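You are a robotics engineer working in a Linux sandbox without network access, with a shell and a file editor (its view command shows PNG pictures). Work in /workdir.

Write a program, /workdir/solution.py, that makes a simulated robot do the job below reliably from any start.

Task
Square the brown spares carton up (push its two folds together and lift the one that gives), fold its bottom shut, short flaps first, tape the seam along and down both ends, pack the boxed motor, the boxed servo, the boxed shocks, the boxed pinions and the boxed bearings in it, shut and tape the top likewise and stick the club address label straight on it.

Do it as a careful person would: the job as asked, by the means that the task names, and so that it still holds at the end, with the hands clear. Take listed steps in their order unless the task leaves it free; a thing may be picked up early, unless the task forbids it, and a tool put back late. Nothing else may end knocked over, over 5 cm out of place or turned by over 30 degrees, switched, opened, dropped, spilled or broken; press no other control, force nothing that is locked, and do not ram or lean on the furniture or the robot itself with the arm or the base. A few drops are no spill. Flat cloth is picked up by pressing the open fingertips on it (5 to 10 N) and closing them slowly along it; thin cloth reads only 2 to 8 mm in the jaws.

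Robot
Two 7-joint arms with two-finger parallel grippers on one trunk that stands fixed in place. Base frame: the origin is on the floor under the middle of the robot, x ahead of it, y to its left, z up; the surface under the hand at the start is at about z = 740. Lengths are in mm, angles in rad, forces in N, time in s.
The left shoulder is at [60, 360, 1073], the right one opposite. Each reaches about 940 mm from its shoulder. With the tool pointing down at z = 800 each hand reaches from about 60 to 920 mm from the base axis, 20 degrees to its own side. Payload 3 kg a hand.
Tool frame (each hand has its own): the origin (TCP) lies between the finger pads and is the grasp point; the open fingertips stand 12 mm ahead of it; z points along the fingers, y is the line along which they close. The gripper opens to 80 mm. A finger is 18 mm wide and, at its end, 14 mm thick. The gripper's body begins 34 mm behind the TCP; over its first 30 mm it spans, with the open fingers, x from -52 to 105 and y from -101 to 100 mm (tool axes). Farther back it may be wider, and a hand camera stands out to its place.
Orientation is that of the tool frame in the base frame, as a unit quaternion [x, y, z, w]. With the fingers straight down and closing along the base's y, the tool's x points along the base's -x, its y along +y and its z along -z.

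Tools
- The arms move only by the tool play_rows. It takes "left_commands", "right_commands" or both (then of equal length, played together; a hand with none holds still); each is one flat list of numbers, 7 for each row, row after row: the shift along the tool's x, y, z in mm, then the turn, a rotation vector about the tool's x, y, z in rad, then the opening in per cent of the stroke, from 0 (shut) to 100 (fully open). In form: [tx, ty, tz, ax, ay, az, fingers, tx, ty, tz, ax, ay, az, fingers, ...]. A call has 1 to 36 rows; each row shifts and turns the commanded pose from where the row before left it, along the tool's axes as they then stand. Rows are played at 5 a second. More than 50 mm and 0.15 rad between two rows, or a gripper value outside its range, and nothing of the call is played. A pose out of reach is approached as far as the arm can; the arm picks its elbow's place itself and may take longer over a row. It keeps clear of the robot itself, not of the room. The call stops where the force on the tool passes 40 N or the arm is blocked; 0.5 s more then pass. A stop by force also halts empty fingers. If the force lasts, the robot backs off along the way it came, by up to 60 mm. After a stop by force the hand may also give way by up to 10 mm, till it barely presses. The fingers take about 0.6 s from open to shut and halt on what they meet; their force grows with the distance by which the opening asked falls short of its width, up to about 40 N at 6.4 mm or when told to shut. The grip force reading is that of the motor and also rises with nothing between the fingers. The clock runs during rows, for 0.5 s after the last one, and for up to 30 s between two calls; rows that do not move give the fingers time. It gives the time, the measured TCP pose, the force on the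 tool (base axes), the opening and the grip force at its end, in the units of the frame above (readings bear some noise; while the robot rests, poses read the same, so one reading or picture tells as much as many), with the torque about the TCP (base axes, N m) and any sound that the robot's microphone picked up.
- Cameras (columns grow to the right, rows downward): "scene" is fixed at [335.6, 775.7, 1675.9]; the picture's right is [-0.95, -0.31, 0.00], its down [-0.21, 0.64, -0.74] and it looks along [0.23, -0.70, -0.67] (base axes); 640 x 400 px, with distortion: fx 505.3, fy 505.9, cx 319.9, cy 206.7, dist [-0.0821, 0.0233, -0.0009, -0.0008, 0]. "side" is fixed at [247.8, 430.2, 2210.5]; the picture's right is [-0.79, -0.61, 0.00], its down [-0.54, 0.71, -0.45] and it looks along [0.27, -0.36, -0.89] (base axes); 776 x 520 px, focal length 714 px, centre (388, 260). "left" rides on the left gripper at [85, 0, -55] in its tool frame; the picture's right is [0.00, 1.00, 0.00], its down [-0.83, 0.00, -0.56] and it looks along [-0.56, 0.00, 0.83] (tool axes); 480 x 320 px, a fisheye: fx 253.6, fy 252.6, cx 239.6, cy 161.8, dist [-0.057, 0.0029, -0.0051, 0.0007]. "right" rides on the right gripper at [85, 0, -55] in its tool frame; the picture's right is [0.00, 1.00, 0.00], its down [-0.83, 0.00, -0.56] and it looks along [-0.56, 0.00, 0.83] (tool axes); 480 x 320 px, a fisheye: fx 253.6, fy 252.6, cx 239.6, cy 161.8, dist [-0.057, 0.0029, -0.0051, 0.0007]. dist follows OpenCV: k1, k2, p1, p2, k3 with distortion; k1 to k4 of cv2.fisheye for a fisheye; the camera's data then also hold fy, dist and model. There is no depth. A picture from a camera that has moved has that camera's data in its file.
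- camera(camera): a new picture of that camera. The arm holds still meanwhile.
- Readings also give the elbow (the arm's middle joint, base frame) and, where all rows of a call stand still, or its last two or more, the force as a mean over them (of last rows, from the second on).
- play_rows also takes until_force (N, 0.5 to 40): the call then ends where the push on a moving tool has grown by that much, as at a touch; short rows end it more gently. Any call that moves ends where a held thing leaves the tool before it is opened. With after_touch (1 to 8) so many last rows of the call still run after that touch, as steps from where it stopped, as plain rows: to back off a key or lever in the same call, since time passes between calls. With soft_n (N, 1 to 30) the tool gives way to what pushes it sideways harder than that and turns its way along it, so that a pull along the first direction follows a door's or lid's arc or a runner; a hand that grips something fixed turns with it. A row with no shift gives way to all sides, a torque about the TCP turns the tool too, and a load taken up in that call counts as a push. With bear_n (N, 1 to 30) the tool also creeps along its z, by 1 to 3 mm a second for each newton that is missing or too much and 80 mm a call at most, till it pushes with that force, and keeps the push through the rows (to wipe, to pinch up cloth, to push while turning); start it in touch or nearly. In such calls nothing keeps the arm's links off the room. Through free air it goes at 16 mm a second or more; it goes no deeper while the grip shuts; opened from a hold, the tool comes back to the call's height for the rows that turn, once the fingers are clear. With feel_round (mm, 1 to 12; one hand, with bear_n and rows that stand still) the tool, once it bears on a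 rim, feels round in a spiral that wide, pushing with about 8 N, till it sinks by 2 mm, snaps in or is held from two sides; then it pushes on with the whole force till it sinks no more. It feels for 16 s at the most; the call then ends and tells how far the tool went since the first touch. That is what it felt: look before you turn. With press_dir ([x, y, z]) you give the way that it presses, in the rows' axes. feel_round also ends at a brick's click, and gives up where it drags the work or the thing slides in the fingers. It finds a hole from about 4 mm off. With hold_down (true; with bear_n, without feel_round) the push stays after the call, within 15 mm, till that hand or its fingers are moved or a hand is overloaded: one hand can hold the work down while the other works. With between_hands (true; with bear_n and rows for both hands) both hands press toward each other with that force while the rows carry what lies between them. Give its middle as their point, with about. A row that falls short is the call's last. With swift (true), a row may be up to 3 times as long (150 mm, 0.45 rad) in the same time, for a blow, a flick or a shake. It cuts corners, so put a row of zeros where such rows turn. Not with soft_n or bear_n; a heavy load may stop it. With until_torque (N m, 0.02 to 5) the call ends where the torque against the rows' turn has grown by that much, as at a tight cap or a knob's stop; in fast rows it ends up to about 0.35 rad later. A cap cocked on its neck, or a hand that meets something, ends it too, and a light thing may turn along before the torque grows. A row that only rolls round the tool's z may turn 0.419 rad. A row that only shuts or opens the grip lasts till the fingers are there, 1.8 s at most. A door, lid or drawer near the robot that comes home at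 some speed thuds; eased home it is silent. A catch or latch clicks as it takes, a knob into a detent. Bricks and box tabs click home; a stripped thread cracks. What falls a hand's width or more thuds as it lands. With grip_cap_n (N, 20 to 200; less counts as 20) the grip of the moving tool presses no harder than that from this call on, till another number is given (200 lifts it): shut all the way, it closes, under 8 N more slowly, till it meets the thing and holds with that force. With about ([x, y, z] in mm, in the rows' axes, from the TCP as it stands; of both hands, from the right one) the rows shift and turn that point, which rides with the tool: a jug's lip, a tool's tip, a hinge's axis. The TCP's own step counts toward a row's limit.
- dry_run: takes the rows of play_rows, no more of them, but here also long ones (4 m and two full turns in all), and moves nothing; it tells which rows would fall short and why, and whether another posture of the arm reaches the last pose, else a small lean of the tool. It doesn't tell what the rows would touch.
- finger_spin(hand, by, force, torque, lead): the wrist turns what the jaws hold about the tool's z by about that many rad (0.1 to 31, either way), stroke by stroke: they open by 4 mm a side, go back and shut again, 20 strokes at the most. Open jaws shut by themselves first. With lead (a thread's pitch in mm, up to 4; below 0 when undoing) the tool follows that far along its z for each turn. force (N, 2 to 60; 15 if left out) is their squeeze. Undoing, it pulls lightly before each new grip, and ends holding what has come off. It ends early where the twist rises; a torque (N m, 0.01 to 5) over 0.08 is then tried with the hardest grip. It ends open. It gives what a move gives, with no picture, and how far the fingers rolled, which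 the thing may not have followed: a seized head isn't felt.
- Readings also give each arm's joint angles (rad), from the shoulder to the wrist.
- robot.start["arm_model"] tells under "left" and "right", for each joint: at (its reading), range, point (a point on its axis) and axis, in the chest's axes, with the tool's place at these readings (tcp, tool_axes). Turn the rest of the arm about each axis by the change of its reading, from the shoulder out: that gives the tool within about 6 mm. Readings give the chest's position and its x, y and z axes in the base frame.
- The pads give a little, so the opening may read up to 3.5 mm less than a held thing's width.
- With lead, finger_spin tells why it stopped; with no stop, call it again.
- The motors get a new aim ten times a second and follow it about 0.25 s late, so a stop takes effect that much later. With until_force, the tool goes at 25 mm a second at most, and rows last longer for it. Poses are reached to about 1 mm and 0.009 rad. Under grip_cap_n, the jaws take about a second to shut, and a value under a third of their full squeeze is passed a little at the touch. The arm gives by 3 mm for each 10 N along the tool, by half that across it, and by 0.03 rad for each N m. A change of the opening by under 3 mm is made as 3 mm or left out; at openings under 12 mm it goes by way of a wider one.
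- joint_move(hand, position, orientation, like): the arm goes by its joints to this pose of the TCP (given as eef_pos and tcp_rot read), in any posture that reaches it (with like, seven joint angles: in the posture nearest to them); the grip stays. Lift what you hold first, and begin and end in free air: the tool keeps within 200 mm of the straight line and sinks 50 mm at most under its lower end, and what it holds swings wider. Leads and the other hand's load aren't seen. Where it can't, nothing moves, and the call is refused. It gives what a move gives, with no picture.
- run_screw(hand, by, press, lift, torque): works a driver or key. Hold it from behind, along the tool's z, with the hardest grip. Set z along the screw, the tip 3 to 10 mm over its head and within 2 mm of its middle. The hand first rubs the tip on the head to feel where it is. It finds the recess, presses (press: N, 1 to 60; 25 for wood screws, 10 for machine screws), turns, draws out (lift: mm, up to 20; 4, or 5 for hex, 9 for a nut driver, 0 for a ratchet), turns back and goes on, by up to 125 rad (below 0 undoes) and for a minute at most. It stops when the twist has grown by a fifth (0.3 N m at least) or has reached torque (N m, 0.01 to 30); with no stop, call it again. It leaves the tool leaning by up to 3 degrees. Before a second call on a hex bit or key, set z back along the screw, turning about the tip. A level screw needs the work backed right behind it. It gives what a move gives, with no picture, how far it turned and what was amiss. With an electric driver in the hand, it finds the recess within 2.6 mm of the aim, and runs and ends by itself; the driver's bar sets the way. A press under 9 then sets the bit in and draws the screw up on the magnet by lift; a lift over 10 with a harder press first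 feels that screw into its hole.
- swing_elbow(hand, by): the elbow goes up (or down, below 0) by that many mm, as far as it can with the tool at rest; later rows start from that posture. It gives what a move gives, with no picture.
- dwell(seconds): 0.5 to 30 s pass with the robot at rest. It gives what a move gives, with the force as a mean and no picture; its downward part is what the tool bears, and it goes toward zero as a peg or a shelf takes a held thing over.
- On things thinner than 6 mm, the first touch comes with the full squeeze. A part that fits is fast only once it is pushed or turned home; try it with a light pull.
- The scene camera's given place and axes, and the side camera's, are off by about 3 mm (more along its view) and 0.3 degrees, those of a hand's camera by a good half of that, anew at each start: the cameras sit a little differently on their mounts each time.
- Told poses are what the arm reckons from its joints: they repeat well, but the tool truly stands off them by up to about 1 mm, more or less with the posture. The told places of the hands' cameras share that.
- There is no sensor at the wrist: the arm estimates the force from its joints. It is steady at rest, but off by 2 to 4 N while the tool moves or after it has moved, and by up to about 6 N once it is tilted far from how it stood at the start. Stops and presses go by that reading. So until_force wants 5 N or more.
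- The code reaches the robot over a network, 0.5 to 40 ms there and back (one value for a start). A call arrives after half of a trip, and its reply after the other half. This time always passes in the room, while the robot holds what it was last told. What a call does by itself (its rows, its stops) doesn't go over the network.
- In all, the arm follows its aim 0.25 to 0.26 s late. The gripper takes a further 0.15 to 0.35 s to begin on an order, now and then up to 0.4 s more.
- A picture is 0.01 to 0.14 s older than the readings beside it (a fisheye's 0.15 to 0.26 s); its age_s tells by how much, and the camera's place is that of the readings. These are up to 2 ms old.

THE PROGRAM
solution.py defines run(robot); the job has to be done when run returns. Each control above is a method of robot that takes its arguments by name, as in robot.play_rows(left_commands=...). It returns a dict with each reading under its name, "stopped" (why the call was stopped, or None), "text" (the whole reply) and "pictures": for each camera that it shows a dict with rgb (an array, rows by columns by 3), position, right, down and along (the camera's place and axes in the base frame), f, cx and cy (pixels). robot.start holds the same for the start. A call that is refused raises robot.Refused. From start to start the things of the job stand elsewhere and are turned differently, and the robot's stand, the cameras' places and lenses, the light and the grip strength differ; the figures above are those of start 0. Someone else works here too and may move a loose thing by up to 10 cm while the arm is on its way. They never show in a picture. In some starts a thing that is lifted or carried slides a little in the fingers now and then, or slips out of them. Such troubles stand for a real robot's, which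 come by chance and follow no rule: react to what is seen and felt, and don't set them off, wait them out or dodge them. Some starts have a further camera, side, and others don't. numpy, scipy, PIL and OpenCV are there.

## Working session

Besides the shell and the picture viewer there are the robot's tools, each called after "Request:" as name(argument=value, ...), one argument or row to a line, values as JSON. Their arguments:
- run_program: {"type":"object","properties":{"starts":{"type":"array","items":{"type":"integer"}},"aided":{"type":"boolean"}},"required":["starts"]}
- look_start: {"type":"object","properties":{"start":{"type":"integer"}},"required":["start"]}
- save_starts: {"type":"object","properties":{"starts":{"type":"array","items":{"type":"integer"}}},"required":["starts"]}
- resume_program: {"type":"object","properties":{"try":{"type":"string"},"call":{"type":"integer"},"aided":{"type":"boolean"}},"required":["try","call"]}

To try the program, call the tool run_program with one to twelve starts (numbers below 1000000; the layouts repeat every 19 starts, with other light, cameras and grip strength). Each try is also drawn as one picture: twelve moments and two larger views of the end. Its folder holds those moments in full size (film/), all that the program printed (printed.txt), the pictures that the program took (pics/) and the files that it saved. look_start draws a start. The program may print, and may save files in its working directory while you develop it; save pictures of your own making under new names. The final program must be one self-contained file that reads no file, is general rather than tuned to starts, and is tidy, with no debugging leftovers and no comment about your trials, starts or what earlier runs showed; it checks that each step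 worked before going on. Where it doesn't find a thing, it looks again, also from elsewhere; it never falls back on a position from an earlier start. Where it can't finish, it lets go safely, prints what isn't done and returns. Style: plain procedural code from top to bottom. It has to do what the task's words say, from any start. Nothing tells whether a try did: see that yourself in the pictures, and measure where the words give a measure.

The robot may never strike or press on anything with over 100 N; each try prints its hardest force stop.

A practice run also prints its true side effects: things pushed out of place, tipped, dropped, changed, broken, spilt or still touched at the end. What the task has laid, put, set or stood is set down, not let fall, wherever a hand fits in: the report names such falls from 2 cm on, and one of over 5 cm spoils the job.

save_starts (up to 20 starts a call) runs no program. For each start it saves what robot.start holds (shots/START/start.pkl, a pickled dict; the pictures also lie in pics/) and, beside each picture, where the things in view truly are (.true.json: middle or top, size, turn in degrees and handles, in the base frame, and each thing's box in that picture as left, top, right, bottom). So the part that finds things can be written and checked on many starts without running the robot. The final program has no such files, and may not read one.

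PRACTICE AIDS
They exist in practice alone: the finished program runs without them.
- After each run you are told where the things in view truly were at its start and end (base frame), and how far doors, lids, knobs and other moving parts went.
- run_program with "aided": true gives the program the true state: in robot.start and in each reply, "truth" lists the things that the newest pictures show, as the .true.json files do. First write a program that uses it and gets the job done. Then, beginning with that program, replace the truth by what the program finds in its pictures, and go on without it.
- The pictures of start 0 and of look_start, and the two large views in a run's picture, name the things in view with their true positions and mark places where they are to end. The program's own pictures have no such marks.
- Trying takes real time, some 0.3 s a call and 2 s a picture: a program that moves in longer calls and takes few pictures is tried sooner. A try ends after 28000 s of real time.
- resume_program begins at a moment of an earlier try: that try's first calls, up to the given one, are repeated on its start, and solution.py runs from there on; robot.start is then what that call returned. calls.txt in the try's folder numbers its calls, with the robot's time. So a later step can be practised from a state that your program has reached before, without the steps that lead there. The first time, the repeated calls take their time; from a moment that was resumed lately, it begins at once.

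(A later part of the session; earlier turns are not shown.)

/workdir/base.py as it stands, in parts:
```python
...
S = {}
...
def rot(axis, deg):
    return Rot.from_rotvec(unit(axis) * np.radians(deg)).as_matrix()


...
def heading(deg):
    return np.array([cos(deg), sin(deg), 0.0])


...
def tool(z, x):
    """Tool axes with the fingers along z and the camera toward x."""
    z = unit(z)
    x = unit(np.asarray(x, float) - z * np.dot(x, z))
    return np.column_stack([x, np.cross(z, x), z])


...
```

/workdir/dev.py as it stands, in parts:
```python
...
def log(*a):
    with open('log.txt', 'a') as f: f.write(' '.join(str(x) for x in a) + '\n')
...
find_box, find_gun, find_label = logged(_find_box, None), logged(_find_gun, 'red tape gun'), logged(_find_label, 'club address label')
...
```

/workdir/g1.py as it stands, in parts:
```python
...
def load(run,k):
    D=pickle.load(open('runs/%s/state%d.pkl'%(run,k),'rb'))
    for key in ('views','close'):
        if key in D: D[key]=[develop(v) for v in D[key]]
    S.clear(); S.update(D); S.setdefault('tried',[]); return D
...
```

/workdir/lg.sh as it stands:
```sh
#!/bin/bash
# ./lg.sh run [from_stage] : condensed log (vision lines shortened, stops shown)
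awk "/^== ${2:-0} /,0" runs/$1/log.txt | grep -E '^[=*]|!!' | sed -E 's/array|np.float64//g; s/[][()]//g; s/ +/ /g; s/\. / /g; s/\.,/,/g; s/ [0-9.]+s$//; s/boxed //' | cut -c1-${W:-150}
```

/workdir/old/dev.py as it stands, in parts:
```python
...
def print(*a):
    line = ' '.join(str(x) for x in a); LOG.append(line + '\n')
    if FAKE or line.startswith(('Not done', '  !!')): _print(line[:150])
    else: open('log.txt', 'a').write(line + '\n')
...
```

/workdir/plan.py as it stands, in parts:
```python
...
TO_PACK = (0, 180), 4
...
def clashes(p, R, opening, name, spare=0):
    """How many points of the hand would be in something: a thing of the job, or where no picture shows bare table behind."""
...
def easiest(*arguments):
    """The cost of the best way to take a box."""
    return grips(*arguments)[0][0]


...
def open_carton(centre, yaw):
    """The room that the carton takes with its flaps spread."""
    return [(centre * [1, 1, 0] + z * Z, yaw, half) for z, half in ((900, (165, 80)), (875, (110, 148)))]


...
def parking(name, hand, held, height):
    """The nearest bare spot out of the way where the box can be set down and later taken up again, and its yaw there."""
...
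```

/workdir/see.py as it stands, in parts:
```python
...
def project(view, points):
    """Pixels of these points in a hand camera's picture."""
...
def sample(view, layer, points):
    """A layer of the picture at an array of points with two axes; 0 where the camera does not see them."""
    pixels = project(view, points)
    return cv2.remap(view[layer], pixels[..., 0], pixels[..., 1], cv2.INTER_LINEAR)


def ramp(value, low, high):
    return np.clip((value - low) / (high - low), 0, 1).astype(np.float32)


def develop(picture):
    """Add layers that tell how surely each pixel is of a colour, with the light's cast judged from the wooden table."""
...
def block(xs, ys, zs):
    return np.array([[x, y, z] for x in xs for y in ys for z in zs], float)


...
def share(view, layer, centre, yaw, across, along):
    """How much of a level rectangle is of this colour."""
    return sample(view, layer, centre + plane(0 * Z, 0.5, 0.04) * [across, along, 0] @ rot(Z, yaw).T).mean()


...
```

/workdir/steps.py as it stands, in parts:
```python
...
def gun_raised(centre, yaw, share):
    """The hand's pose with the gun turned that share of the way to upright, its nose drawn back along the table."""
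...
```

```bash
cd /workdir && cat see.py dev.py mk.sh sl.sh g1.py g4.py
```

```text
# Seeing

def project(view, points):
    """Pixels of these points in a hand camera's picture."""
    q = (points - np.array(view['position'])) @ np.transpose([view['right'], view['down'], view['along']])
    r = np.maximum(np.hypot(q[..., 0], q[..., 1]), 1e-9)
    angle = np.arctan2(r, q[..., 2])
    scale = angle * np.polyval([*view['dist'][::-1], 1], np.minimum(angle, 1.3) ** 2) / r
    return np.stack([view['cx'] + view['f'] * scale * q[..., 0], view['cy'] + view['fy'] * scale * q[..., 1]], -1).astype(np.float32)


def sample(view, layer, points):
    """A layer of the picture at an array of points with two axes; 0 where the camera does not see them."""
    pixels = project(view, points)
    return cv2.remap(view[layer], pixels[..., 0], pixels[..., 1], cv2.INTER_LINEAR)


def ramp(value, low, high):
    return np.clip((value - low) / (high - low), 0, 1).astype(np.float32)


def develop(picture):
    """Add layers that tell how surely each pixel is of a colour, with the light's cast judged from the wooden table."""
    view = dict(picture)
    rgb = cv2.GaussianBlur(picture['rgb'].astype(np.float32) + 2, (0, 0), 0.6)
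    rows, columns = np.indices(rgb.shape[:2])
    aside = abs(columns - view['cx'])
    seen = (np.hypot(aside, rows - view['cy']) < 240) & ~((rows > 222) & (aside > 78) & (aside < rows - 80)) & (rows < 305 - aside / 9)
    hue, sat, value = cv2.split(cv2.cvtColor(rgb, cv2.COLOR_RGB2HSV))
    wood = seen & (hue > 18) & (hue < 60) & (sat > 0.18) & (value > 50)
    if wood.mean() > 0.05:
        rgb *= np.float32([1.18, 1, 0.755] / np.median(rgb[wood] / rgb[wood][:, 1:2], axis=0))
    hue, sat, value = cv2.split(cv2.cvtColor(rgb, cv2.COLOR_RGB2HSV))
    tint = lambda low, high, least: ramp(abs(wrap(hue - (low + high) / 2)) - (high - low) / 2, 2, -2) * ramp(sat, least - 0.04, least + 0.04)
    layers = dict(red=tint(-15, 17, 0.15), orange=tint(14, 29, 0.2), yellow=tint(42, 62, 0.4), green=tint(85, 180, 0.12),
                  blue=tint(195, 245, 0.2), tape=tint(22, 44, 0.57), white=ramp(sat, 0.18, 0.1) * ramp(value, 60, 90), seen=np.ones_like(hue))
    layers['wood'] = tint(27, 50, 0.12) * ramp(sat, 0.6, 0.5) * ramp(value, 20, 35)
    layers['thing'] = 1 - layers['wood']
    _, patches, sizes, _ = cv2.connectedComponentsWithStats(np.uint8(seen & (layers['wood'] > 0.5)), connectivity=4)
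    layers['table'] = layers['wood'] * np.float32(sizes[patches, 4] > 2000)
    bright = value / cv2.dilate(cv2.blur(value * layers['white'] + 1, (9, 9)), np.ones((41, 41)))
    layers['paper'] = cv2.morphologyEx(layers['white'] * ramp(bright, 0.55, 0.75), cv2.MORPH_CLOSE, np.ones((7, 7)))
    layers['dark'] = layers['thing'] * ramp(bright, 0.7, 0.5)
    for name, layer in layers.items():
        view[name] = layer * seen
    view['light'] = np.log(rgb + 10)
    return view


def plane(centre, half, step, yaw=0):
    """A square grid of points on a level plane, its columns counting along that heading."""
    line = np.arange(-round(half / step), round(half / step) + 1) * step
    return centre + line[None, :, None] * heading(yaw) + line[:, None, None] * heading(yaw + 90)


def fit_solid(view, colours, parts, guess, span, yaws, others=0.6):
    """Fit the silhouette of convex parts to the pixels of these colours, coarsely and then finely. Returns centre, yaw and score."""
    centre, step = np.array(guess, float), 2.0
    size = abs(np.vstack(parts)[:, :2]).max() * 1.3 + 15
    for _ in range(3):
        fits, middle = [], round(size / step)
        for yaw in yaws:
            R, grid = rot(Z, yaw), plane(centre, size + span, step, yaw)
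            eye, inside = (view['position'] - centre) @ R, np.zeros((2 * middle + 1,) * 2, np.uint8)
            for part in parts:
                cells = (eye + (part - eye) * eye[2] / (eye[2] - part[:, 2:]))[:, :2] / step + middle
                cv2.fillConvexPoly(inside, cv2.convexHull(np.int32(np.round(16 * cells))), 1, shift=4)
            ring = (cv2.distanceTransform(1 - inside, cv2.DIST_L2, 3) < 9 / step) - inside
            layer = np.clip(sum(sample(view, colour, grid) for colour in colours), others * sample(view, 'thing', grid), 1)
            table = cv2.matchTemplate(layer, np.float32((inside - ring.astype(float)) / inside.sum()), cv2.TM_CCORR)
            _, score, _, place = cv2.minMaxLoc(table)
            fits.append((centre + R[:, :2] @ (np.array(place) - (len(table) - 1) / 2) * step, yaw, score))
        centre, yaw, score = max(fits, key=lambda fit: fit[2])
        yaws = yaw + np.linspace(-1, 1, 7) * (yaws[1] - yaws[0])
        span, step = 3 * step + 0.1 * span, max(step / 2, size / 150)
    return centre, yaw, score


def block(xs, ys, zs):
    return np.array([[x, y, z] for x in xs for y in ys for z in zs], float)


BOXES = {'motor': ('red', 42, 62, 40), 'servo': ('blue', 44, 56, 26), 'shocks': ('green', 36, 66, 22),
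         'pinions': ('yellow', 40, 44, 20), 'bearings': ('orange', 32, 40, 24)}
GUN = [np.array([[38 + 37 * cos(t), 8.5 + 37 * sin(t), 22] for t in range(0, 360, 15)]), block((-152, -22), (-28, -6), (-15, 11))]


def share(view, layer, centre, yaw, across, along):
    """How much of a level rectangle is of this colour."""
    return sample(view, layer, centre + plane(0 * Z, 0.5, 0.04) * [across, along, 0] @ rot(Z, yaw).T).mean()


def peaks(likely, grid, count):
    for _ in range(count):
        _, top, _, place = cv2.minMaxLoc(likely)
        if top > 1e-3:
            yield grid[place[1], place[0]]
        cv2.circle(likely, place, 18, 0, -1)


def find_box(views, name, near=(600, 0), span=420):
    """The middle of a box's top, the heading of its short side and the score of the best fit."""
    colour, across, along, height = BOXES[name]
    grid, fits = plane(np.array([*near[:2], TABLE + height]), span + 60, 3.0), [(None, 0, 0)]
    for view in views:
        local = lambda layer, cells: cv2.blur(sample(view, layer, grid), (cells, cells))
        for guess in peaks(local(colour, 17) * local('white', 7) * local('wood', 41), grid, 2):
            top, yaw, score = fit_solid(view, (colour, 'white'), [block((-across / 2, across / 2), (-along / 2, along / 2), (0, -height))],
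                                        guess, 24, np.arange(0, 180, 7.5))
            for layer in (colour, 'white'):
                score *= min(1, share(view, layer, top, yaw, across, along) / 0.1)
            fits.append((top, yaw, score * min(1, share(view, 'seen', top, yaw, across + 20, along + 20)) ** 2))
    return max(fits, key=lambda fit: fit[2])


def find_gun(views, near=(690, -420), span=200):
    """The tape gun by its red hub and handle: its middle, its heading and the score."""
    fits = [fit_solid(view, ('red',), GUN, [*near[:2], 769], span, np.arange(-60, 61, 5.0)) for view in views[::-2]]
    return max(fits, key=lambda fit: fit[2])


def find_label(views, near=(850, 130), span=220):
    """The label, with its dark feeder behind and beside it: its middle, the heading of its long side and the score."""
    grid, fits = plane(np.array([*near[:2], 815]), span + 70, 3.0), [(None, 0, 0)]
    for view in views:
        local = lambda layer, cells: cv2.blur(sample(view, layer, grid), (cells, cells))
        for guess in peaks(local('paper', 23) * local('dark', 47) * local('wood', 71), grid, 4):
            top, yaw, score = fit_solid(view, ('paper',), [block((-57, 57), (-38, 38), (0,))], guess, 40, np.arange(-60, 61, 6.0), 0)
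            feeder = [share(view, 'dark', top + rot(Z, yaw) @ [x, y, 0], yaw, *size)
                      for x, y, size in ((74, 0, (18, 100)), (20, 52, (100, 12)), (20, -52, (100, 12)))]
            fits.append((top, yaw, score * min(feeder)))
    return max(fits, key=lambda fit: fit[2])


# The carton's state is the height of its top or rim, the angles of its long and short upper flaps (90 is shut), and its skew.

FLAT, TUBE, ON_FLAPS, UPRIGHT = 750, 888, 912, 843
TUCKED, TAPED = 88, 90
FLAP = 70
CELL, WAYS = 1.5, 8


def states(top, longs=(0,), shorts=(0,), skews=(0,)):
    return [(top, long, short, skew) for long in longs for short in shorts for skew in skews]


def carton_panels(top, long, short, skew):
    """The carton as flat panels, each a corner and two sides."""
    ring = np.array([[x + y * sin(skew), y, 0] for x, y in ((-102, -72), (102, -72), (102, 72), (-102, 72))])
    sides = list(zip(ring, np.roll(ring, -1, 0) - ring))
    if top == FLAT:
        panels = [((x, y, -2), (run, 0, 5), 70 * Y) for x, run in ((-170, 137), (170, -197)) for y in (-121, 51)]
        panels += [((-170, -51, -2), 340 * X, 102 * Y)]
    elif top == TUBE:
        panels = [(corner[[0, 2, 1]] - [0, 121, 72], side[[0, 2, 1]], 242 * Y) for corner, side in sides]
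    else:
        panels = [((-104, -24, 3), 208 * X, 48 * Y)] * (long == TAPED)
        for (corner, side), angle, sunk in zip(sides, (long, short) * 2, (0, 4) * 2):
            flap = (FLAP + sunk / 2) * (Z * cos(angle) + np.cross(Z, unit(side)) * sin(angle))
            panels += [(corner - sunk * Z, side, (TABLE + sunk - top) * Z), (corner - sunk * Z, side, flap)]
    return np.array(panels, float) + [top * Z, 0 * Z, 0 * Z]


def seen_edges(panels, eye):
    """Points along the panels' edges that no panel hides from the eye, and the edges' directions there."""
    edges = [edge for corner, u, v in panels for edge in ((corner, u), (corner + v, u), (corner, v), (corner + u, v))]
    marks = [(start + side * share, unit(side)) for start, side in edges for share in np.arange(4.5, norm(side), 9) / norm(side)]
    points, ways = np.transpose(marks, (1, 0, 2))
    shows = np.ones(len(points), bool)
    for corner, u, v in panels:
        frame = np.linalg.inv([u, v, unit(np.cross(u, v))])
        p, e = (points - corner) @ frame, (eye - corner) @ frame
        hit = p + (e - p) * p[:, 2:] / (p[:, 2:] - e[2] + 1e-9)
        shows &= ~((p[:, 2] * np.sign(e[2]) < -2.5) & (abs(hit[:, :2] - 0.5) < 0.505).all(1))
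    return points[shows], ways[shows]


def edge_maps(view, origin):
    """For each direction, how much more surely than round about a straight edge runs through each cell of a level grid."""
    grid = plane(origin, 390, CELL)
    light = cv2.GaussianBlur(sample(view, 'light', grid), (0, 0), 0.6)
    seen = cv2.erode(np.float32(sample(view, 'seen', grid) > 0.99), np.ones((7, 7)))[..., None]
    dx, dy = [seen * cv2.Sobel(light, -1, order, 1 - order) / (8 * CELL) for order in (1, 0)]
    (v, u), maps = np.mgrid[-5:6, -5:6], []
    for angle in np.arange(WAYS) * 180 / WAYS:
        line = np.float32(np.clip(1 - abs(v * cos(angle) - u * sin(angle)), 0, 1) * (np.hypot(u, v) <= 5))
        strength = (cv2.filter2D(np.float32(dy * cos(angle) - dx * sin(angle)), -1, line / line.sum()) ** 2).sum(2)
        sure = cv2.GaussianBlur(strength / (strength + 0.025 ** 2), (0, 0), 1.0)
        maps.append(sure - cv2.blur(sure, (17, 17)) - 0.05 * seen[..., 0])
    return np.array(maps)


def edge_scores(view, maps, origin, panels, shifts):
    """How well the panels' edges lie on those of the picture, for a table of shifts along y and x. Edges that coincide count once."""
    eye = np.array(view['position'])
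    points, ways = seen_edges(panels, eye)
    scale = (eye[2] - origin[2]) / (eye[2] - points[:, 2:])
    places = (eye - origin + (points - eye) * scale)[:, :2]
    ways = ways + (points - eye) * ways[:, 2:] / (eye[2] - points[:, 2:])
    way = np.round(np.arctan2(ways[:, 1], ways[:, 0]) / np.pi * WAYS).astype(int) % WAYS
    crowd = (np.clip(1 - cdist(places, places) / 12, 0, 1) * (way == way[:, None])).sum(1)
    cells = np.round((places[..., None] + scale[..., None] * shifts) / CELL).astype(int) + maps.shape[1] // 2
    cells = np.clip(cells, 0, maps.shape[1] - 1)
    return np.tensordot(np.float32(1 / crowd), maps[way[:, None, None], cells[:, 1, :, None], cells[:, 0, None, :]], 1)


def fit_carton(views, candidates, near, span, yaws):
    """The middle of the carton's top, its yaw, the score and its state, refined from the likeliest of these states."""
    origin = np.array([*near[:2], np.mean([state[0] for state in candidates])])
    maps = [edge_maps(view, origin) for view in views]

    def best(options, yaws, centre, span, step):
        shifts, fits = np.arange(-span, span + step / 2, step), []
        for state in options:
            for yaw in yaws:
                panels = carton_panels(*state) @ rot(Z, yaw).T + [centre * [1, 1, 0], 0 * Z, 0 * Z]
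                table = np.mean([edge_scores(*pair, origin, panels, shifts) for pair in zip(views, maps)], axis=0)
                _, score, _, (i, j) = cv2.minMaxLoc(table)
                fits.append((np.array([centre[0] + shifts[i], centre[1] + shifts[j], state[0]]), yaw, score, state))
        return max(fits, key=lambda fit: fit[2])

    def refined(top, yaw, _, state):
        for k, step in ((3, 2), (1, 5), (2, 5)) * 2:
            top, yaw, score, state = best([state], yaw + np.arange(-3, 3.1, 0.5), top, 5, 0.5)
            if state[0] != FLAT and state[k] < TUCKED and (k == 3 or state[0] != TUBE):
                top, yaw, score, state = best([(*state[:k], state[k] + step * n, *state[k + 1:]) for n in range(-3, 4)], [yaw], top, 4, 1)
        return top, yaw, score, state

    rough = sorted([best([state], yaws, origin, span, 3) for state in candidates], key=lambda fit: -fit[2])
    return max([refined(*fit) for fit in rough[:3]], key=lambda fit: fit[2])


import pickle, sys, os, json, time
RESUME = None
OVERRIDE = False
STOP = 99
PATCH = {}
def log(*a):
    with open('log.txt', 'a') as f: f.write(' '.join(str(x) for x in a) + '\n')
T = {}
def brief(r):
    out = []
    for t in r.get('truth', []):
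        T[t['name']] = t; n = t['name']
        if n.startswith('brown spares carton'):
            n = n[20:]
            if 'now' in t: out.append(''.join(w[0] for w in n.replace('back', 'K').split()) + '=%d' % round(t['now']))
            elif not n: out.append('C%s y%d t%d' % ([int(x) for x in t['centre']], t['yaw'], t['tilt']))
    return ' '.join(o for o in sorted(out) if not o.endswith('f=0') and not o.startswith(('Kw', 'lw'))).replace(', ', ',')
class Counting:
    def __init__(s, robot): s.r, s.n, s.start, s.Refused = robot, 0, robot.start, robot.Refused; brief(robot.start)
    def __getattr__(s, k):
        def f(**a):
            s.n += 1; r = getattr(s.r, k)(**a); b = brief(r)
            fr = sys._getframe(1)
            while fr.f_code.co_name in ('play', 'move', 'go', 'travel', 'both', 'jaws', 'wait', '<listcomp>', 'photos'): fr = fr.f_back
            if k == 'camera':
                pickle.dump(({a: b for a, b in r['pictures'][a['camera']].items()}, dict(T)), open('pic%04d_%s.pkl' % (s.n, a['camera']), 'wb'))
            else:
                odd = [l[:330] for l in r['text'].split('\n') if l and not l.startswith(('clock', 'left_', 'right_', 'chest', 'left joints', 'right joints', 'stops so far'))]
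                if k == 'dwell': odd = [l for l in odd if l.startswith('heard')]
                if 'out of reach' in r['text']: log('   q', r['left_joint angles'], r['left_elbow'], r['right_joint angles'], r['right_elbow'])
                I = lambda v: ','.join('%d' % round(x) for x in v)
                log(' %d %s:%d L%s w%.1f R%s w%.1f %s %s' % (s.n, fr.f_code.co_name, fr.f_lineno - fr.f_code.co_firstlineno, I(r['left_wrist_force']), r['left_gripper_width'],
                    I(r['right_wrist_force']), r['right_gripper_width'], b, ('!! ' if any(not l.startswith('heard') for l in odd) else '') + '|'.join(odd)))
            return r
        return f
def true_carton():
    c = T.get('brown spares carton')
    if not c: return None
    p, yaw = np.array(c['centre'], float), c['yaw']
    w = T.get('brown spares carton right wall', {}).get('now', 90)
    if p[2] < 760: return p * [1, 1, 0] + 70 * cos(w) * heading(yaw) + (FLAT if w < 30 else TUBE) * Z, yaw
    return p * [1, 1, 0] + 72 * (1 if cos(yaw) + 0.5 * -sin(yaw) > 0 else -1) * heading(yaw + 90) + 70 * cos(w) * heading(yaw) + (ON_FLAPS if p[2] > 830 else UPRIGHT) * Z, yaw
_fit_carton, _find_box, _find_gun, _find_label, _attempt = fit_carton, find_box, find_gun, find_label, attempt
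def fit_carton(views, candidates, near, span, yaws):
    t0 = time.time(); top, yaw, score, state = _fit_carton(views, candidates, near, span, yaws); t = true_carton()
    pickle.dump((candidates, near, span, yaws, t), open('fit%04d.pkl' % S['robot'].n, 'wb'))
    log('* carton', np.round(top), round(yaw, 1), round(score, 2), state, 'err', t and (np.round(top - t[0]), round(wrap(yaw - t[1], 180), 1)), '%.1fs' % (time.time() - t0))
    if candidates[0][1] == 90: log('* tape share', [round(float(share(v, 'tape', top + 3 * Z, yaw, 190, 30)), 2) for v in views])
    if OVERRIDE and t and span < 200 and (np.linalg.norm(top - t[0]) > 12 or score <= 0.15 or abs(wrap(yaw - t[1], 180)) > 4):
        side = 'bottom' if t[0][2] == ON_FLAPS else 'top'
        now = lambda *ws: np.mean([T.get('brown spares carton %s %s flap' % (w, side), {'now': 0})['now'] for w in ws])
        state = min(candidates, key=lambda c: abs(c[0] - t[0][2]) * 9 + abs(c[1] - now('front', 'back')) + abs(c[2] - now('left', 'right')))
        log('* OVERRIDE', state)
        return t[0], np.mean(yaws) + wrap(t[1] - np.mean(yaws), 180), 0.5, state
    return top, yaw, score, state
def logged(f, name):
    def g(views, *a):
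        r = f(views, *a); n = name or 'boxed ' + a[0]; t = T.get(n)
        log('*', n, None if r[0] is None else np.round(r[0][:2]), round(r[1]), round(r[2], 2), 'err', t and r[0] is not None and (np.round(r[0] - t['centre'])[:2], round(wrap(r[1] - t['yaw'], 90))))
        return r
    return g
find_box, find_gun, find_label = logged(_find_box, None), logged(_find_gun, 'red tape gun'), logged(_find_label, 'club address label')
def attempt(act, *arguments):
    def f(*a):
        try: act(*a)
        except Missed as e: log('* MISSED', act.__name__, str(e)[:100]); raise
    return _attempt(f, *arguments)
_hover = hover
def hover(looked, hand, p, R, opening):
    n = sys._getframe(1).f_locals['name']
    log('* hover', sys._getframe(1).f_code.co_name, hand, np.round(p), 'tilt', round(np.degrees(np.arccos(-R[2, 2]))), 'cam', round(np.degrees(np.arctan2(R[1, 0], R[0, 0]))), 'clash', clashes(p, R, opening, n))
    _hover(looked, hand, p, R, opening)
_take_gun = take_gun
def take_gun(*a):
    _take_gun(*a); photos('right')
def staged(k, name, step):
    def f():
        if RESUME and k < RESUME[1] or k >= STOP: return
        if RESUME and k == RESUME[1]:
            D = pickle.load(open('/workdir/runs/%s/state%d.pkl' % RESUME, 'rb')); S['robot'].n = D.pop('n')
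            for key in ('views', 'close'):
                if key in D: D[key] = [develop(v) for v in D[key]]
            T.update(D.pop('T')); S.update(D); S.update(PATCH)
        D = {a: b for a, b in S.items() if a not in ('robot', 'read')}; D['n'] = S['robot'].n; D['T'] = T
        for key in ('views', 'close'):
            if key in D: D[key] = [{a: b for a, b in v.items() if a == 'rgb' or np.ndim(b) < 2} for v in D[key]]
        pickle.dump(D, open('state%d.pkl' % k, 'wb')); log('== %d %s call %d  %s' % (k, name, S['robot'].n, time.strftime('%H:%M:%S')))
        try: step()
        except Exception as e: log('* FAILED', repr(e)[:150]); raise
    return f
STEPS = [(name, staged(k, name, step)) for k, (name, step) in enumerate(STEPS)]
_run = run
def run(robot): _run(Counting(robot))
#!/bin/bash
# ./mk.sh [run_folder stage] ; env EXTRA = python line appended
cd /workdir; cat base.py see.py steps.py plan.py dev.py > solution.py
if [ -n "$1" ]; then echo "RESUME = ('$1', $2)" >> solution.py; grep "^== $2 " runs/$1/log.txt; fi
echo "$EXTRA" >> solution.py
python3 -m py_compile solution.py
#!/bin/bash
# short condensed log
W=${W:-230} ./lg.sh $1 $2 | sed -E 's/ C[-0-9,]+ y-?[0-9]+ t[0-9]+//; s/left hand out of reach, approached as far as the arm can/LOOR/; s/right hand out of reach, approached as far as the arm can/ROOR/; s/ [A-Za-z]+=-?[0-9]+//g; s/the force on the tool changed by as much.*/touch/; s/the force on the tool passed its limit at/FORCE/; s/the readings are from.*//' | grep -v 'by_the_ends:5\|put:6.*touch' | cut -c1-${C:-130}
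import pickle,glob,sys
exec(open('base.py').read()+open('see.py').read()+open('steps.py').read()+open('plan.py').read())
def load(run,k):
    D=pickle.load(open('runs/%s/state%d.pkl'%(run,k),'rb'))
    for key in ('views','close'):
        if key in D: D[key]=[develop(v) for v in D[key]]
    S.clear(); S.update(D); S.setdefault('tried',[]); return D
if __name__=='__main__':
  for run in sorted(glob.glob('runs/07[04]_*')):
    run=run[5:]; load(run,1); S['tried']=[]
    out=[]
    for name,(top,yaw) in S['boxes'].items():
        S['solids']=S['fixtures']; g=grips(name,top,yaw,*TO_PARK)
        S['solids']=S['fixtures']+open_carton(S['work'],0); e=easiest(name,top,yaw,*TO_PACK)
        if not g or g[0][0]>0.65: out.append('%s %s park %.1f %s tilt %d pack %.1f'%(name,np.round(top[:2]),g[0][0],g[0][1],np.degrees(np.arccos(-g[0][2][1][2,2])),e) if g else name+' none')
    print(run,int(run.split('start')[1])%19,'|'.join(out))
from g1 import *
import re
def pk(run,n): return pickle.load(open(glob.glob('runs/%s/pic%04d_*.pkl'%(run,n))[0],'rb'))
done=set(); ims=[]
for f in sorted(glob.glob('runs/07[46]_*/log.txt'))[::-1]:
    run=f.split('/')[1]; lay=int(run.split('start')[1])%19; L=open(f).read().split('\n')
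    k=[i for i,l in enumerate(L) if 'use_gun:4' in l]
    if lay in done or not glob.glob('runs/%s/state1.pkl'%run): continue
    done.add(lay); load(run,1); V=S['views'][1::2]; c,yaw=S['gun']
    if k: V=V+[develop(pk(run,int(L[k[0]].split()[0])+1)[0])]; c,yaw,_=find_gun(V[-1:],c,130)
    for v in V:
        val=cv2.GaussianBlur(v['rgb'].max(2).astype(np.float32),(0,0),.6); wood=np.median(val[v['table']>.5])
        v['low']=np.maximum(v['table'],ramp(val/wood,0.5,0.4)*v['seen'])
    p,R=gun_raised(c,yaw,0); out=[]
    for s in (0,20,40):
        P=p+s*Y+block(range(-32,45,8),(-88,-96,-104,-112),(-30,-50))*[1,np.sign(R[1,1]),1]@R.T
        out.append('/'.join(str((np.max([sample(v,l,P[None])[0] for v in V],axis=0)<.5).sum()) for l in ('table','low')))
    print(lay,run,len(V),out)
    if lay in (9,14,1):
        im=V[-1]['rgb'].copy(); P=p+block(range(-32,45,8),(-88,-96,-104,-112),(-30,-50))*[1,np.sign(R[1,1]),1]@R.T
        for u in project(V[-1],P): cv2.circle(im,tuple(int(x) for x in u),1,(255,0,255),-1)
        ims.append(im)
ims.append(pk('076_start92',257)[0]['rgb'])
cv2.imwrite('v/a.png',np.vstack([np.hstack(ims[:2]),np.hstack(ims[2:4])])[...,::-1])
```

```bash
cd /workdir && cat > g5.py <<'EOF'
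from g1 import *
def pk(run,n): return pickle.load(open(glob.glob('runs/%s/pic%04d_*.pkl'%(run,n))[0],'rb'))
done=set(); ims=[]
for f in sorted(glob.glob('runs/07[46]_*/log.txt'))[::-1]:
    run=f.split('/')[1]; lay=int(run.split('start')[1])%19; L=open(f).read().split('\n')
    k=[i for i,l in enumerate(L) if 'use_gun:4' in l]
    if lay in done or not k: continue
    done.add(lay); load(run,1); c,yaw=S['gun']
    v=develop(pk(run,int(L[k[0]].split()[0])+1)[0]); c,yaw,_=find_gun([v],c,130)
    p,R=gun_raised(c,yaw,0)
    im=v['rgb'].copy(); P=p+block((-32,44),(-80,-112),(-40,))*[1,np.sign(R[1,1]),1]@R.T
    u=project(v,P); cv2.polylines(im,[np.int32(u[[0,1,3,2]])],True,(255,0,255),1)
    m=u.mean(0).astype(int); im=cv2.copyMakeBorder(im,100,100,100,100,0)[m[1]+100-70:m[1]+100+70,m[0]+100-80:m[0]+100+80]
    im=cv2.resize(im,None,fx=1.6,fy=1.6,interpolation=cv2.INTER_CUBIC); cv2.putText(im,str(lay),(5,20),0,0.7,(0,255,0),2); ims.append(im)
    print(lay,run,np.round(c),round(yaw),np.round(v['position']))
while len(ims)%5: ims.append(ims[0]*0)
cv2.imwrite('v/a.png',np.vstack([np.hstack(ims[i:i+5]) for i in range(0,len(ims),5)])[...,::-1])
EOF
python3 g5.py
```

```text
17 076_start93 [ 671. -442.  769.] 9 [ 547. -460. 1052.]
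16 076_start92 [ 669. -384.  769.] 11 [ 546. -404. 1053.]
15 076_start91 [ 647. -368.  769.] 14 [ 525. -392. 1053.]
14 076_start90 [ 625. -521.  769.] 0 [ 500. -539. 1051.]
13 076_start89 [ 728. -310.  769.] 9 [ 604. -321. 1053.]
9 076_start85 [ 645. -508.  769.] 2 [ 524. -530. 1053.]
8 076_start84 [ 675. -398.  769.] 11 [ 550. -419. 1053.]
7 076_start83 [ 672. -448.  769.] 11 [ 551. -468. 1052.]
5 076_start81 [ 634. -354.  769.] 15 [ 510. -376. 1054.]
3 076_start79 [ 773. -340.  769.] 10 [ 651. -356. 1052.]
1 076_start77 [ 674. -446.  769.] 11 [ 548. -468. 1052.]
18 074_start75 [ 715. -346.  769.] 4 [ 586. -366. 1053.]
11 074_start68 [ 674. -548.  769.] 11 [ 550. -565. 1052.]
6 074_start63 [ 723. -397.  769.] 11 [ 598. -416. 1053.]
2 074_start59 [ 721. -397.  769.] 11 [ 598. -419. 1053.]
0 074_start57 [ 721. -399.  769.] 11 [ 599. -421. 1052.]
```

View /workdir/v/a.png

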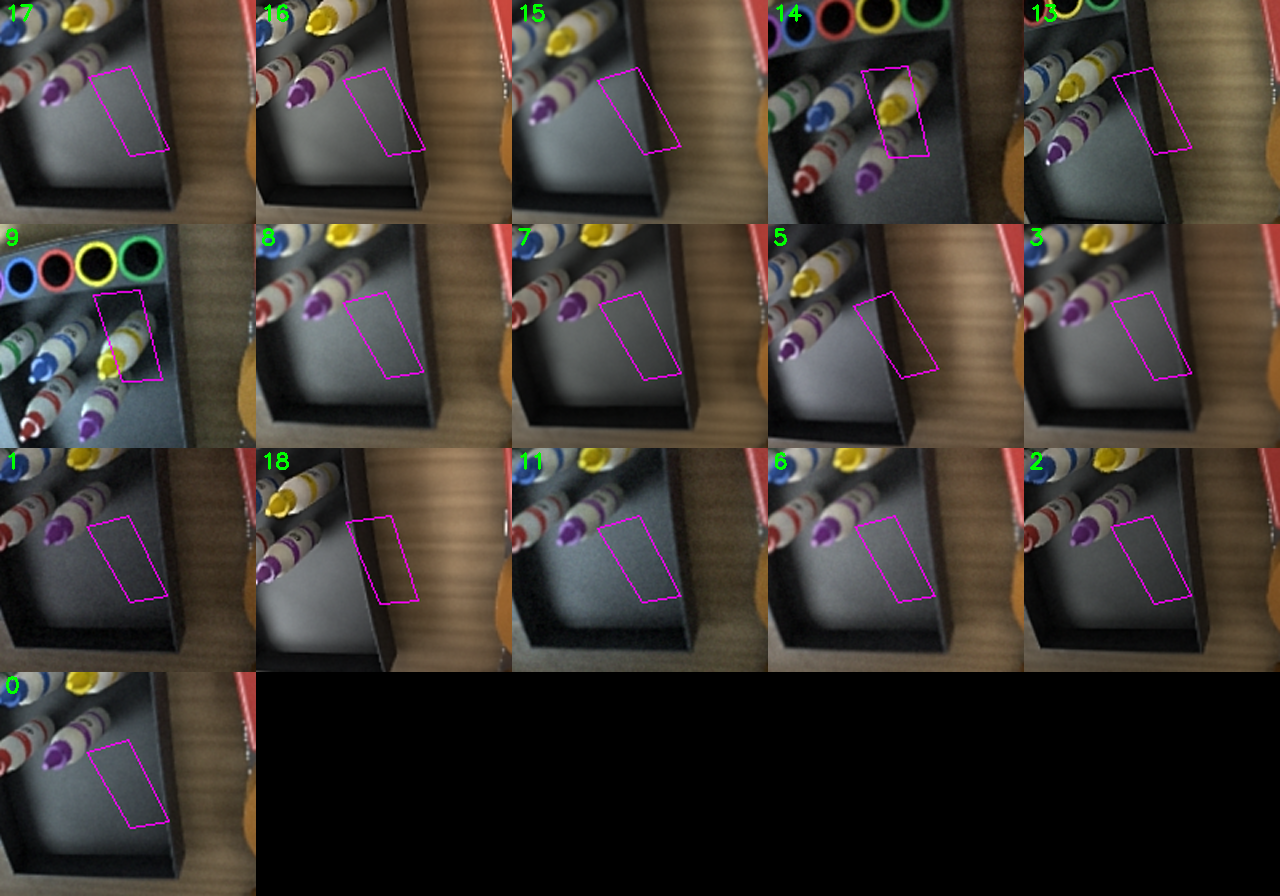

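```bash
cd /workdir && cat > g6.py <<'EOF'
from g1 import *
def pk(run,n): return pickle.load(open(glob.glob('runs/%s/pic%04d_*.pkl'%(run,n))[0],'rb'))
out=[]
for f in sorted(glob.glob('runs/07[46]_*/log.txt'))[::-1]:
    run=f.split('/')[1]; lay=int(run.split('start')[1])%19; L=open(f).read().split('\n')
    k=[i for i,l in enumerate(L) if 'use_gun:4' in l]
    if not k: continue
    load(run,1); c,yaw=S['gun']
    v=develop(pk(run,int(L[k[0]].split()[0])+1)[0]); c,yaw,_=find_gun([v],c,130)
    rgb=np.exp(v['light'])-10; hue,sat,val=cv2.split(cv2.cvtColor(np.float32(rgb),cv2.COLOR_RGB2HSV))
    wood=np.median(val[v['table']>.5])
    v['vivid']=v['thing']*ramp(sat,0.35,0.45)*ramp(val/wood,0.5,0.7)
    s=[]
    for z in (810,822,834):
        s.append(' '.join('%.3f'%share(v,'vivid',c*[1,1,0]+z*Z+rot(Z,yaw)@[-28,-112+d,0],yaw,84,44) for d in (0,20,40)))
    out.append((lay,run,' | '.join(s)))
for o in sorted(out): print(*o)
EOF
python3 g6.py; ls runs/076_start92 | grep -v pkl; ls runs/076_start92/film
```

```text
0 074_start57 0.001 0.000 0.000 | 0.000 0.000 0.000 | 0.000 0.000 0.000
1 076_start77 0.001 0.001 0.003 | 0.000 0.000 0.002 | 0.000 0.000 0.001
2 074_start59 0.001 0.000 0.000 | 0.000 0.000 0.000 | 0.002 0.000 0.000
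3 076_start79 0.000 0.000 0.000 | 0.000 0.000 0.000 | 0.000 0.000 0.000
5 076_start81 0.000 0.000 0.000 | 0.000 0.000 0.000 | 0.000 0.000 0.000
6 074_start63 0.000 0.000 0.000 | 0.000 0.000 0.000 | 0.000 0.000 0.000
7 074_start64 0.000 0.000 0.000 | 0.000 0.000 0.000 | 0.000 0.000 0.000
7 076_start83 0.001 0.000 0.000 | 0.000 0.000 0.000 | 0.000 0.000 0.000
8 076_start84 0.000 0.000 0.000 | 0.000 0.000 0.000 | 0.000 0.000 0.000
9 076_start85 0.085 0.015 0.004 | 0.095 0.011 0.003 | 0.094 0.021 0.003
11 074_start68 0.000 0.001 0.009 | 0.000 0.001 0.006 | 0.000 0.000 0.003
13 074_start70 0.000 0.000 0.000 | 0.000 0.000 0.000 | 0.000 0.000 0.000
13 076_start89 0.000 0.000 0.000 | 0.000 0.000 0.000 | 0.000 0.000 0.000
14 076_start90 0.114 0.040 0.000 | 0.117 0.060 0.002 | 0.135 0.077 0.003
15 076_start91 0.000 0.000 0.000 | 0.000 0.000 0.000 | 0.000 0.000 0.000
16 076_start92 0.000 0.000 0.000 | 0.000 0.000 0.000 | 0.000 0.000 0.000
17 076_start93 0.000 0.000 0.000 | 0.001 0.000 0.000 | 0.000 0.000 0.000
18 074_start75 0.000 0.000 0.000 | 0.000 0.000 0.000 | 0.000 0.000 0.000
calls.txt
film
film.png
log.txt
pics
printed.txt
solution.py
00_0s.png
01_43s.png
02_66s.png
03_85s.png
04_113s.png
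05_143s.png
06_180s.png
07_234s.png
08_293s.png
09_345s.png
10_426s.png
11_499s.png
```

```bash
cd /workdir && ./sl.sh 076_start85 1 | grep -v '^ *[0-9]* \(rest\|survey\|lift\|photos\|look\|hover\|pick\)' | head -40; ./sl.sh 076_start85 9 | grep -v '^ *[0-9]* \(rest\|survey\|lift\|photos\|look\|hover\|pick\|find\)' | head -50; echo; ./sl.sh 076_start77 1 | grep -v '^ *[0-9]* \(rest\|survey\|lift\|photos\|look\|hover\|pick\)' | head -30
```

```text
== 1 make room call 10 04:19:25
* shocks 425 19 93 0.93 err -3, -0, -1
* hover pick left 425 19 758 tilt 0 cam 93 clash 0
 21 put:3 L-3,1,-2 w3.3 R0,0,-1 w79.9 !! heard: thud|stopped in row 9 left hand: the held thing left the tool; the commanded pose 
* MISSED park stopped in row 9 left hand: the held thing left the tool; the commanded pose is now the measured o
* shocks 419 86 0 0.46 err -2, -23, 0
* shocks 417 109 -1 0.87 err -4, -0, -1
* MISSED park the box has moved
* motor 608 7 112 0.93 err -2, -1, 0
* hover pick left 608 7 770 tilt 0 cam 112 clash 0
* shocks 419 111 0 0.94 err -2, 2, 0
* hover pick left 419 111 758 tilt 0 cam 0 clash 0
* servo 677 86 105 0.89 err -0, -0, 0
* hover pick left 677 86 758 tilt 0 cam -165 clash 1
* MISSED park the box is not in the fingers
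* bearings 701 -5 82 0.85 err -2, -0, 0
* hover pick left 701 -5 758 tilt 0 cam 82 clash 0
 93 put:3 L-1,1,-1 w39.2 R-1,1,2 w79.9 !! stopped in row 9 left hand: FORCE 40 N 
* MISSED park stopped in row 9 left hand: FORCE 40 N 
* bearings 698 -5 82 0.86 err -3, -1, 0
* hover pick left 698 -5 758 tilt 0 cam 82 clash 0
* servo 749 51 109 0.89 err -0, -1, 1
* MISSED park the box has moved
* servo 747 55 109 0.89 err -2, 3, 1
* hover pick left 747 55 758 tilt 28 cam 19 clash 2
* pinions 787 -53 162 0.85 err -0, -5, 0
* hover pick right 787 -53 758 tilt 14 cam -107 clash 1
== 2 square the carton up call 153 04:25:09
* carton 554 -280 750 -145.0 12.24 750, 0, 0, 0 err -1, -1, 0, 0.0
* carton 523 -259 750 -90.0 14.53 750, 0, 0, 0 err -1, -3, 0, 1.0
* carton 524 -196 888 -89.0 15.63 888, 0, 0, -2 err -1, -1, 0, 1.0
== 3 stand it bottom up call 188 04:26:36
* carton 558 -173 912 -88.0 22.23 912, 0, 0, 2 err -1, -2, 0, 1.0
* carton 544 -170 912 -1.0 21.37 912, 0, 0, 6 err -2, -4, 0, -1.0
== 4 open the bottom flaps call 214 04:27:52
* carton 544 -177 912 -1.0 31.16 912, -49, 0, 6 err -1, -2, 0, 0.0
== 5 fold the bottom call 225 04:28:16
* carton 542 -178 912 -1.0 35.56 912, -49, 88, 0 err -2, -2, 0, 0.0
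* carton 542 -184 912 -1.0 25.1 912, 51, 88, 2 err -2, -1, 0, 0.0
== 6 tape the bottom call 253 04:29:42
== 9 pack the boxes call 367 04:33:44
* motor 500 150 0 0.92 err -2, -0, 0
* hover pick left 500 150 778 tilt 0 cam 0 clash 0
* carton 555 -174 843 -1.0 37.16 843, -72, -42, 0 err 0, -3, 0, 0.0
* servo 437 227 134 0.9 err -2, -1, -1
* hover pick left 437 227 767 tilt 0 cam 134 clash 0
* carton 554 -176 843 -1.0 39.06 843, -72, -42, 0 err -0, -4, 0, 0.0
* shocks 420 112 0 0.94 err -2, 2, 0
* hover pick left 420 112 758 tilt 0 cam 0 clash 0
* carton 554 -175 843 -1.0 41.05 843, -72, -42, 0 err -1, -3, 0, 0.0
* pinions 802 -349 46 0.86 err -2, -4, 0
* hover pick right 802 -349 758 tilt 0 cam -134 clash 2
* carton 554 -174 843 -1.0 39.12 843, -72, -42, 0 err -0, -3, 0, 0.0
* bearings 510 242 -1 0.89 err -2, 3, -1
* hover pick left 510 242 760 tilt 0 cam -1 clash 0
* carton 554 -175 843 -0.5 37.68 843, -72, -42, 0 err -0, -3, 0, 0.5
== 10 fold the top call 469 04:36:25
* carton 554 -174 843 -1.0 33.42 843, -72, 88, 0 err -0, -3, 0, 0.0
* carton 554 -176 843 -2.0 20.11 843, 40, 88, 0 err -1, -2, 0, -1.0
== 11 tape the top call 498 04:37:52
* red tape gun 645 -512 2 0.71 err -4, -2, 1
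* carton 555 -176 843 -1.5 18.94 843, 90, 88, -2 err -1, -2, 0, -0.5
* tape share 1.0, 1.0
== 12 stick the label on call 568 04:40:52
* club address label 846 88 1 0.7 err -3, 1, 0
* carton 554 -175 843 -1.0 12.76 843, 90, 88, -2 err -1, -2, 0, 0.0
* tape share 0.38, 0.36

== 1 make room call 10 04:17:37
* motor 544 88 -3 0.95 err 2, 1, 0
* hover pick left 544 88 770 tilt 0 cam 88 clash 0
* servo 447 -73 19 0.92 err 0, -2, 0
* hover pick left 447 -73 758 tilt 0 cam 19 clash 0
* pinions 625 51 2 0.88 err -1, -0, 0
* hover pick left 625 51 758 tilt 0 cam 92 clash 0
* shocks 624 131 172 0.94 err 0, -1, 1
* hover pick left 624 131 758 tilt 0 cam 172 clash 0
* bearings 704 94 70 0.88 err 1, -1, 2
* hover pick left 704 94 758 tilt 14 cam 160 clash 0
== 2 square the carton up call 84 04:20:50
* carton 612 -172 750 -107.5 20.74 750, 0, 0, 0 err -2, -1, 0, -0.5
* carton 542 -195 750 -90.5 19.44 750, 0, 0, 0 err -2, -2, 0, -0.5
* carton 543 -128 888 -91.0 26.01 888, 0, 0, -2 err -1, 2, 0, -1.0
== 3 stand it bottom up call 119 04:23:00
* carton 557 -126 912 -90.0 28.59 912, 0, 0, 2 err -1, -1, 0, 1.0
* carton 548 -123 912 -1.0 26.31 912, 0, 0, 8 err -1, -2, 0, -1.0
== 4 open the bottom flaps call 144 04:24:10
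* carton 546 -128 912 -1.0 39.01 912, -49, 0, 6 err -1, -0, 0, 0.0
== 5 fold the bottom call 155 04:24:38
* carton 546 -127 912 -0.5 41.53 912, -49, 88, 0 err -1, -1, 0, -0.5
* carton 546 -117 912 -0.5 29.94 912, 51, 88, 0 err -2, -0, 0, -0.5
== 6 tape the bottom call 183 04:26:00
* red tape gun 674 -446 11 0.74 err 0, 2, 1
* carton 550 -114 912 0.0 36.94 912, 90, 88, 0 err -1, 0, 0, 1.0
* tape share 1.0, 1.0
== 7 turn the carton over call 254 04:28:54
* carton 558 -125 843 0.0 30.08 843, 0, 0, 0 err -0, -1, 0, 0.0
* tape share 0.0, 0.28
```

```bash
cd /workdir && cat > g7.py <<'EOF'
from g1 import *
def pk(run,n): return pickle.load(open(glob.glob('runs/%s/pic%04d_*.pkl'%(run,n))[0],'rb'))
run='076_start85'; load(run,1)
for f in sorted(glob.glob('runs/%s/pic00*.pkl'%run)):
    n=int(f.split('pic')[1][:4])
    if 10<n<93: S['views'].append(develop(pk(run,n)[0])); print(n,end=' ')
B=S['boxes']
for n,(x,y,a) in dict(motor=(500,150,0),shocks=(420,112,0),servo=(677,86,105),bearings=(701,-5,82)).items(): B[n]=(np.array([x,y,B[n][0][2]]),a)
S['solids']=S['fixtures']+open_carton(S['work'],0)
held=rot(Z,-82)@tool(-Z,heading(82))
import time; t=time.time()
spot,yaw=parking('bearings','left',held,758.); p,R=np.array([*spot[:2],758.]),rot(Z,yaw)@held
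print(spot,yaw,clashes(p,R,80,'bearings'),clashes(p,R,80,'bearings',14),easiest('bearings',spot,yaw,*TO_PACK),time.time()-t)
T=pk(run,9)[1] if glob.glob('runs/%s/pic0009*'%run) else {}
for k,t in T.items():
    if 'carton' not in k: print(k,t['centre'],t.get('size'))
ims=[]
for v in S['views'][:4:2]:
    im=v['rgb'].copy()
    P=p+block((-27,27),np.linspace(-106,106,11),(-30,-70))@R.T
    for u in project(v,P): cv2.circle(im,tuple(int(x) for x in u),1,(255,0,255),-1)
    ims.append(im)
cv2.imwrite('v/a.png',np.hstack(ims)[...,::-1])
EOF
python3 g7.py
```

```text
14 29 34 35 38 39 45 59 74 86 [510. 240. 764.] 0 0 0 0.23286262044390038 0.9014770984649658
boxed motor [610.0, 8.0, 760.0] [42.0, 62.0, 40.0]
boxed servo [677.0, 86.0, 753.0] [44.0, 56.0, 26.0]
boxed shocks [428.0, 19.0, 751.0] [36.0, 66.0, 22.0]
boxed pinions [787.0, -48.0, 750.0] [44.0, 40.0, 20.0]
boxed bearings [703.0, -5.0, 752.0] [40.0, 32.0, 24.0]
club address label [849.0, 87.0, 815.0] [76.0, 114.0, 0.0]
blue battery strap [648.0, 155.0, 747.0] [178.0, 20.0, 14.0]
red tape gun [647.0, -506.0, 769.0] [307.0, 125.0, 58.0]
rear left buggy wheel [583.0, 315.0, 802.0] None
buggy chassis [670.0, 454.0, 816.0] [318.0, 146.0, 72.0]
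```

View /workdir/v/a.png

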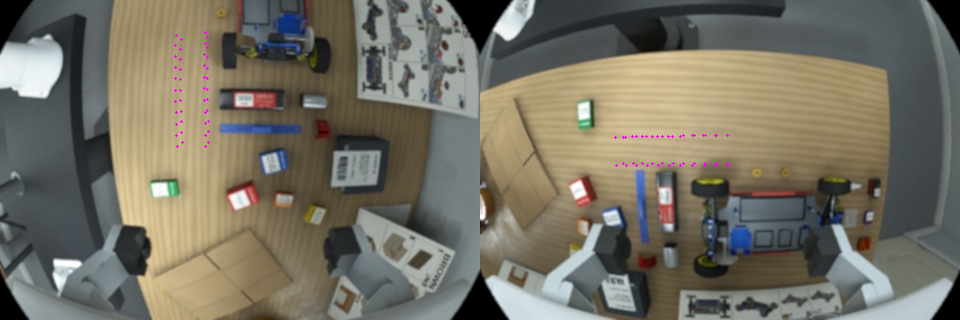

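```bash
cd /workdir && sed -n '88,100p' runs/076_start85/calls.txt | cut -c1-250; grep -n '^ 9[0-9] \|^ 10[0-9] ' runs/076_start85/log.txt | cut -c1-150
```

```text
88 154.9 s play_rows
89 156.7 s play_rows
90 157.6 s play_rows
91 159.5 s play_rows
92 162.8 s play_rows
93 165.3 s play_rows
94 166.4 s play_rows
95 168.1 s play_rows
96 170.6 s play_rows
97 172.9 s play_rows
98 174.8 s play_rows
99 176.4 s play_rows
100 178.5 s play_rows
101: 90 pick:13 L-2,0,-2 w39.2 R-2,-2,2 w79.9 C[613,-239,742] y-145 t0 
102: 91 pick:14 L1,0,-1 w39.2 R-1,-1,2 w79.9 C[613,-239,742] y-145 t0 
103: 92 put:2 L0,1,-2 w39.2 R-2,0,2 w79.9 C[613,-239,742] y-145 t0 
104: 93 put:3 L-1,1,-1 w39.2 R-1,1,2 w79.9 C[613,-239,742] y-145 t0 !! stopped in row 9 (left hand): the force on the tool passed its limit at 40 N (t
106: 94 draw_back:7 L-2,1,-3 w39.2 R-1,0,1 w79.9 C[613,-239,742] y-145 t0 
107: 95 lift_hands:3 L1,0,-2 w39.2 R-1,-1,1 w79.9 C[613,-239,742] y-145 t0 
108: 96 put:2 L0,3,-3 w39.2 R0,-1,1 w79.9 C[613,-239,742] y-145 t0 
109: 97 put:3 L-3,-1,-1 w39.2 R0,-1,0 w79.9 C[613,-239,742] y-145 t0 
110: 98 put:6 L-2,-1,2 w39.2 R0,0,0 w79.9 C[613,-239,742] y-145 t0 !! stopped in row 5 (left hand): the force on the tool changed by as much as was as
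111: 99 put:8 L-2,-1,1 w48.5 R0,0,0 w79.9 C[613,-239,742] y-145 t0 
112: 100 put:9 L-2,0,0 w48.5 R0,0,0 w79.9 C[613,-239,742] y-145 t0 
113: 101 lift_hands:3 L-2,2,-2 w48.5 R0,0,0 w79.9 C[613,-239,742] y-145 t0 
114: 102 rest:6 L-1,0,-1 w79.9 R0,0,2 w79.9 C[613,-239,742] y-145 t0 rw=2 
115: 103 look_at_box:7 L-4,1,0 w79.9 R-1,0,2 w79.9 C[613,-239,742] y-145 t0 
116: 104 look_at_box:8 L-2,-1,-3 w79.9 R0,1,0 w79.9 C[613,-239,742] y-145 t0 
117: 105 look_at_box:10 L-2,-1,-3 w79.9 R0,1,0 w79.9 C[613,-239,742] y-145 t0 
120: 107 hover:7 L0,1,-1 w58.1 R0,0,0 w79.9 C[613,-239,742] y-145 t0 
121: 108 pick:6 L-2,1,0 w58.1 R0,0,0 w79.9 C[613,-239,742] y-145 t0 
122: 109 pick:8 L-2,1,0 w39.6 R0,0,0 w79.9 C[613,-239,742] y-145 t0 
```

```bash
cd /workdir && sed -i "s/^run='076_start85'; load(run,1)/run='076_start85'; load(run,1); S['views']=[]/; s/if 10<n<93/if 30<n<93/" g7.py && python3 g7.py | head -1; grep -n 'pick right\|pick left' runs/076_start85/log.txt | head -5
```

```text
34 35 38 39 45 59 74 86 [500. 230. 764.] 135 0 0 0.22940139493908923 0.6201076507568359
21:* hover pick left [425.  19. 758.] tilt 0 cam 93 clash 0
52:* hover pick left [608.   7. 770.] tilt 0 cam 112 clash 0
67:* hover pick left [419. 111. 758.] tilt 0 cam 0 clash 0
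83:* hover pick left [677.  86. 758.] tilt 0 cam -165 clash 1
97:* hover pick left [701.  -5. 758.] tilt 0 cam 82 clash 0
```

```bash
cd /workdir && cat >> g7.py <<'EOF'
P=p+block((-27,27),(-106,-85,85,106),(-30,-70))@R.T; P=P[P[:,1]>260]
print(np.round(P))
ims=[]
for v in S['views']:
    print(np.round(sample(v,'table',P[None])[0],1))
    im=v['rgb'].copy(); im[...,2]=np.maximum(im[...,2],v['table']*140)
    for u in project(v,P): cv2.circle(im,tuple(int(x) for x in u),1,(255,0,255),-1)
    ims.append(im)
cv2.imwrite('v/a.png',np.vstack([np.hstack([ims[0],ims[2]]),np.hstack([ims[4],ims[6]])])[...,::-1])
EOF
python3 g7.py | tail -17
```

```text
buggy chassis [670.0, 454.0, 816.0] [318.0, 146.0, 72.0]
[[579. 271. 788.]
 [579. 271. 828.]
 [594. 286. 788.]
 [594. 286. 828.]
 [541. 309. 788.]
 [541. 309. 828.]
 [556. 324. 788.]
 [556. 324. 828.]]
[1. 1. 1. 1. 1. 1. 1. 1.]
[0. 0. 0. 0. 0. 0. 0. 0.]
[1. 1. 0. 1. 1. 1. 1. 1.]
[0. 0. 0. 0. 0. 0. 0. 0.]
[0. 0. 0. 0. 0. 0. 0. 0.]
[0. 0. 0. 0. 0. 0. 0. 0.]
[1.  0.2 0.  0.  1.  0.  1.  0. ]
[0. 0. 0. 0. 0. 0. 0. 0.]
```

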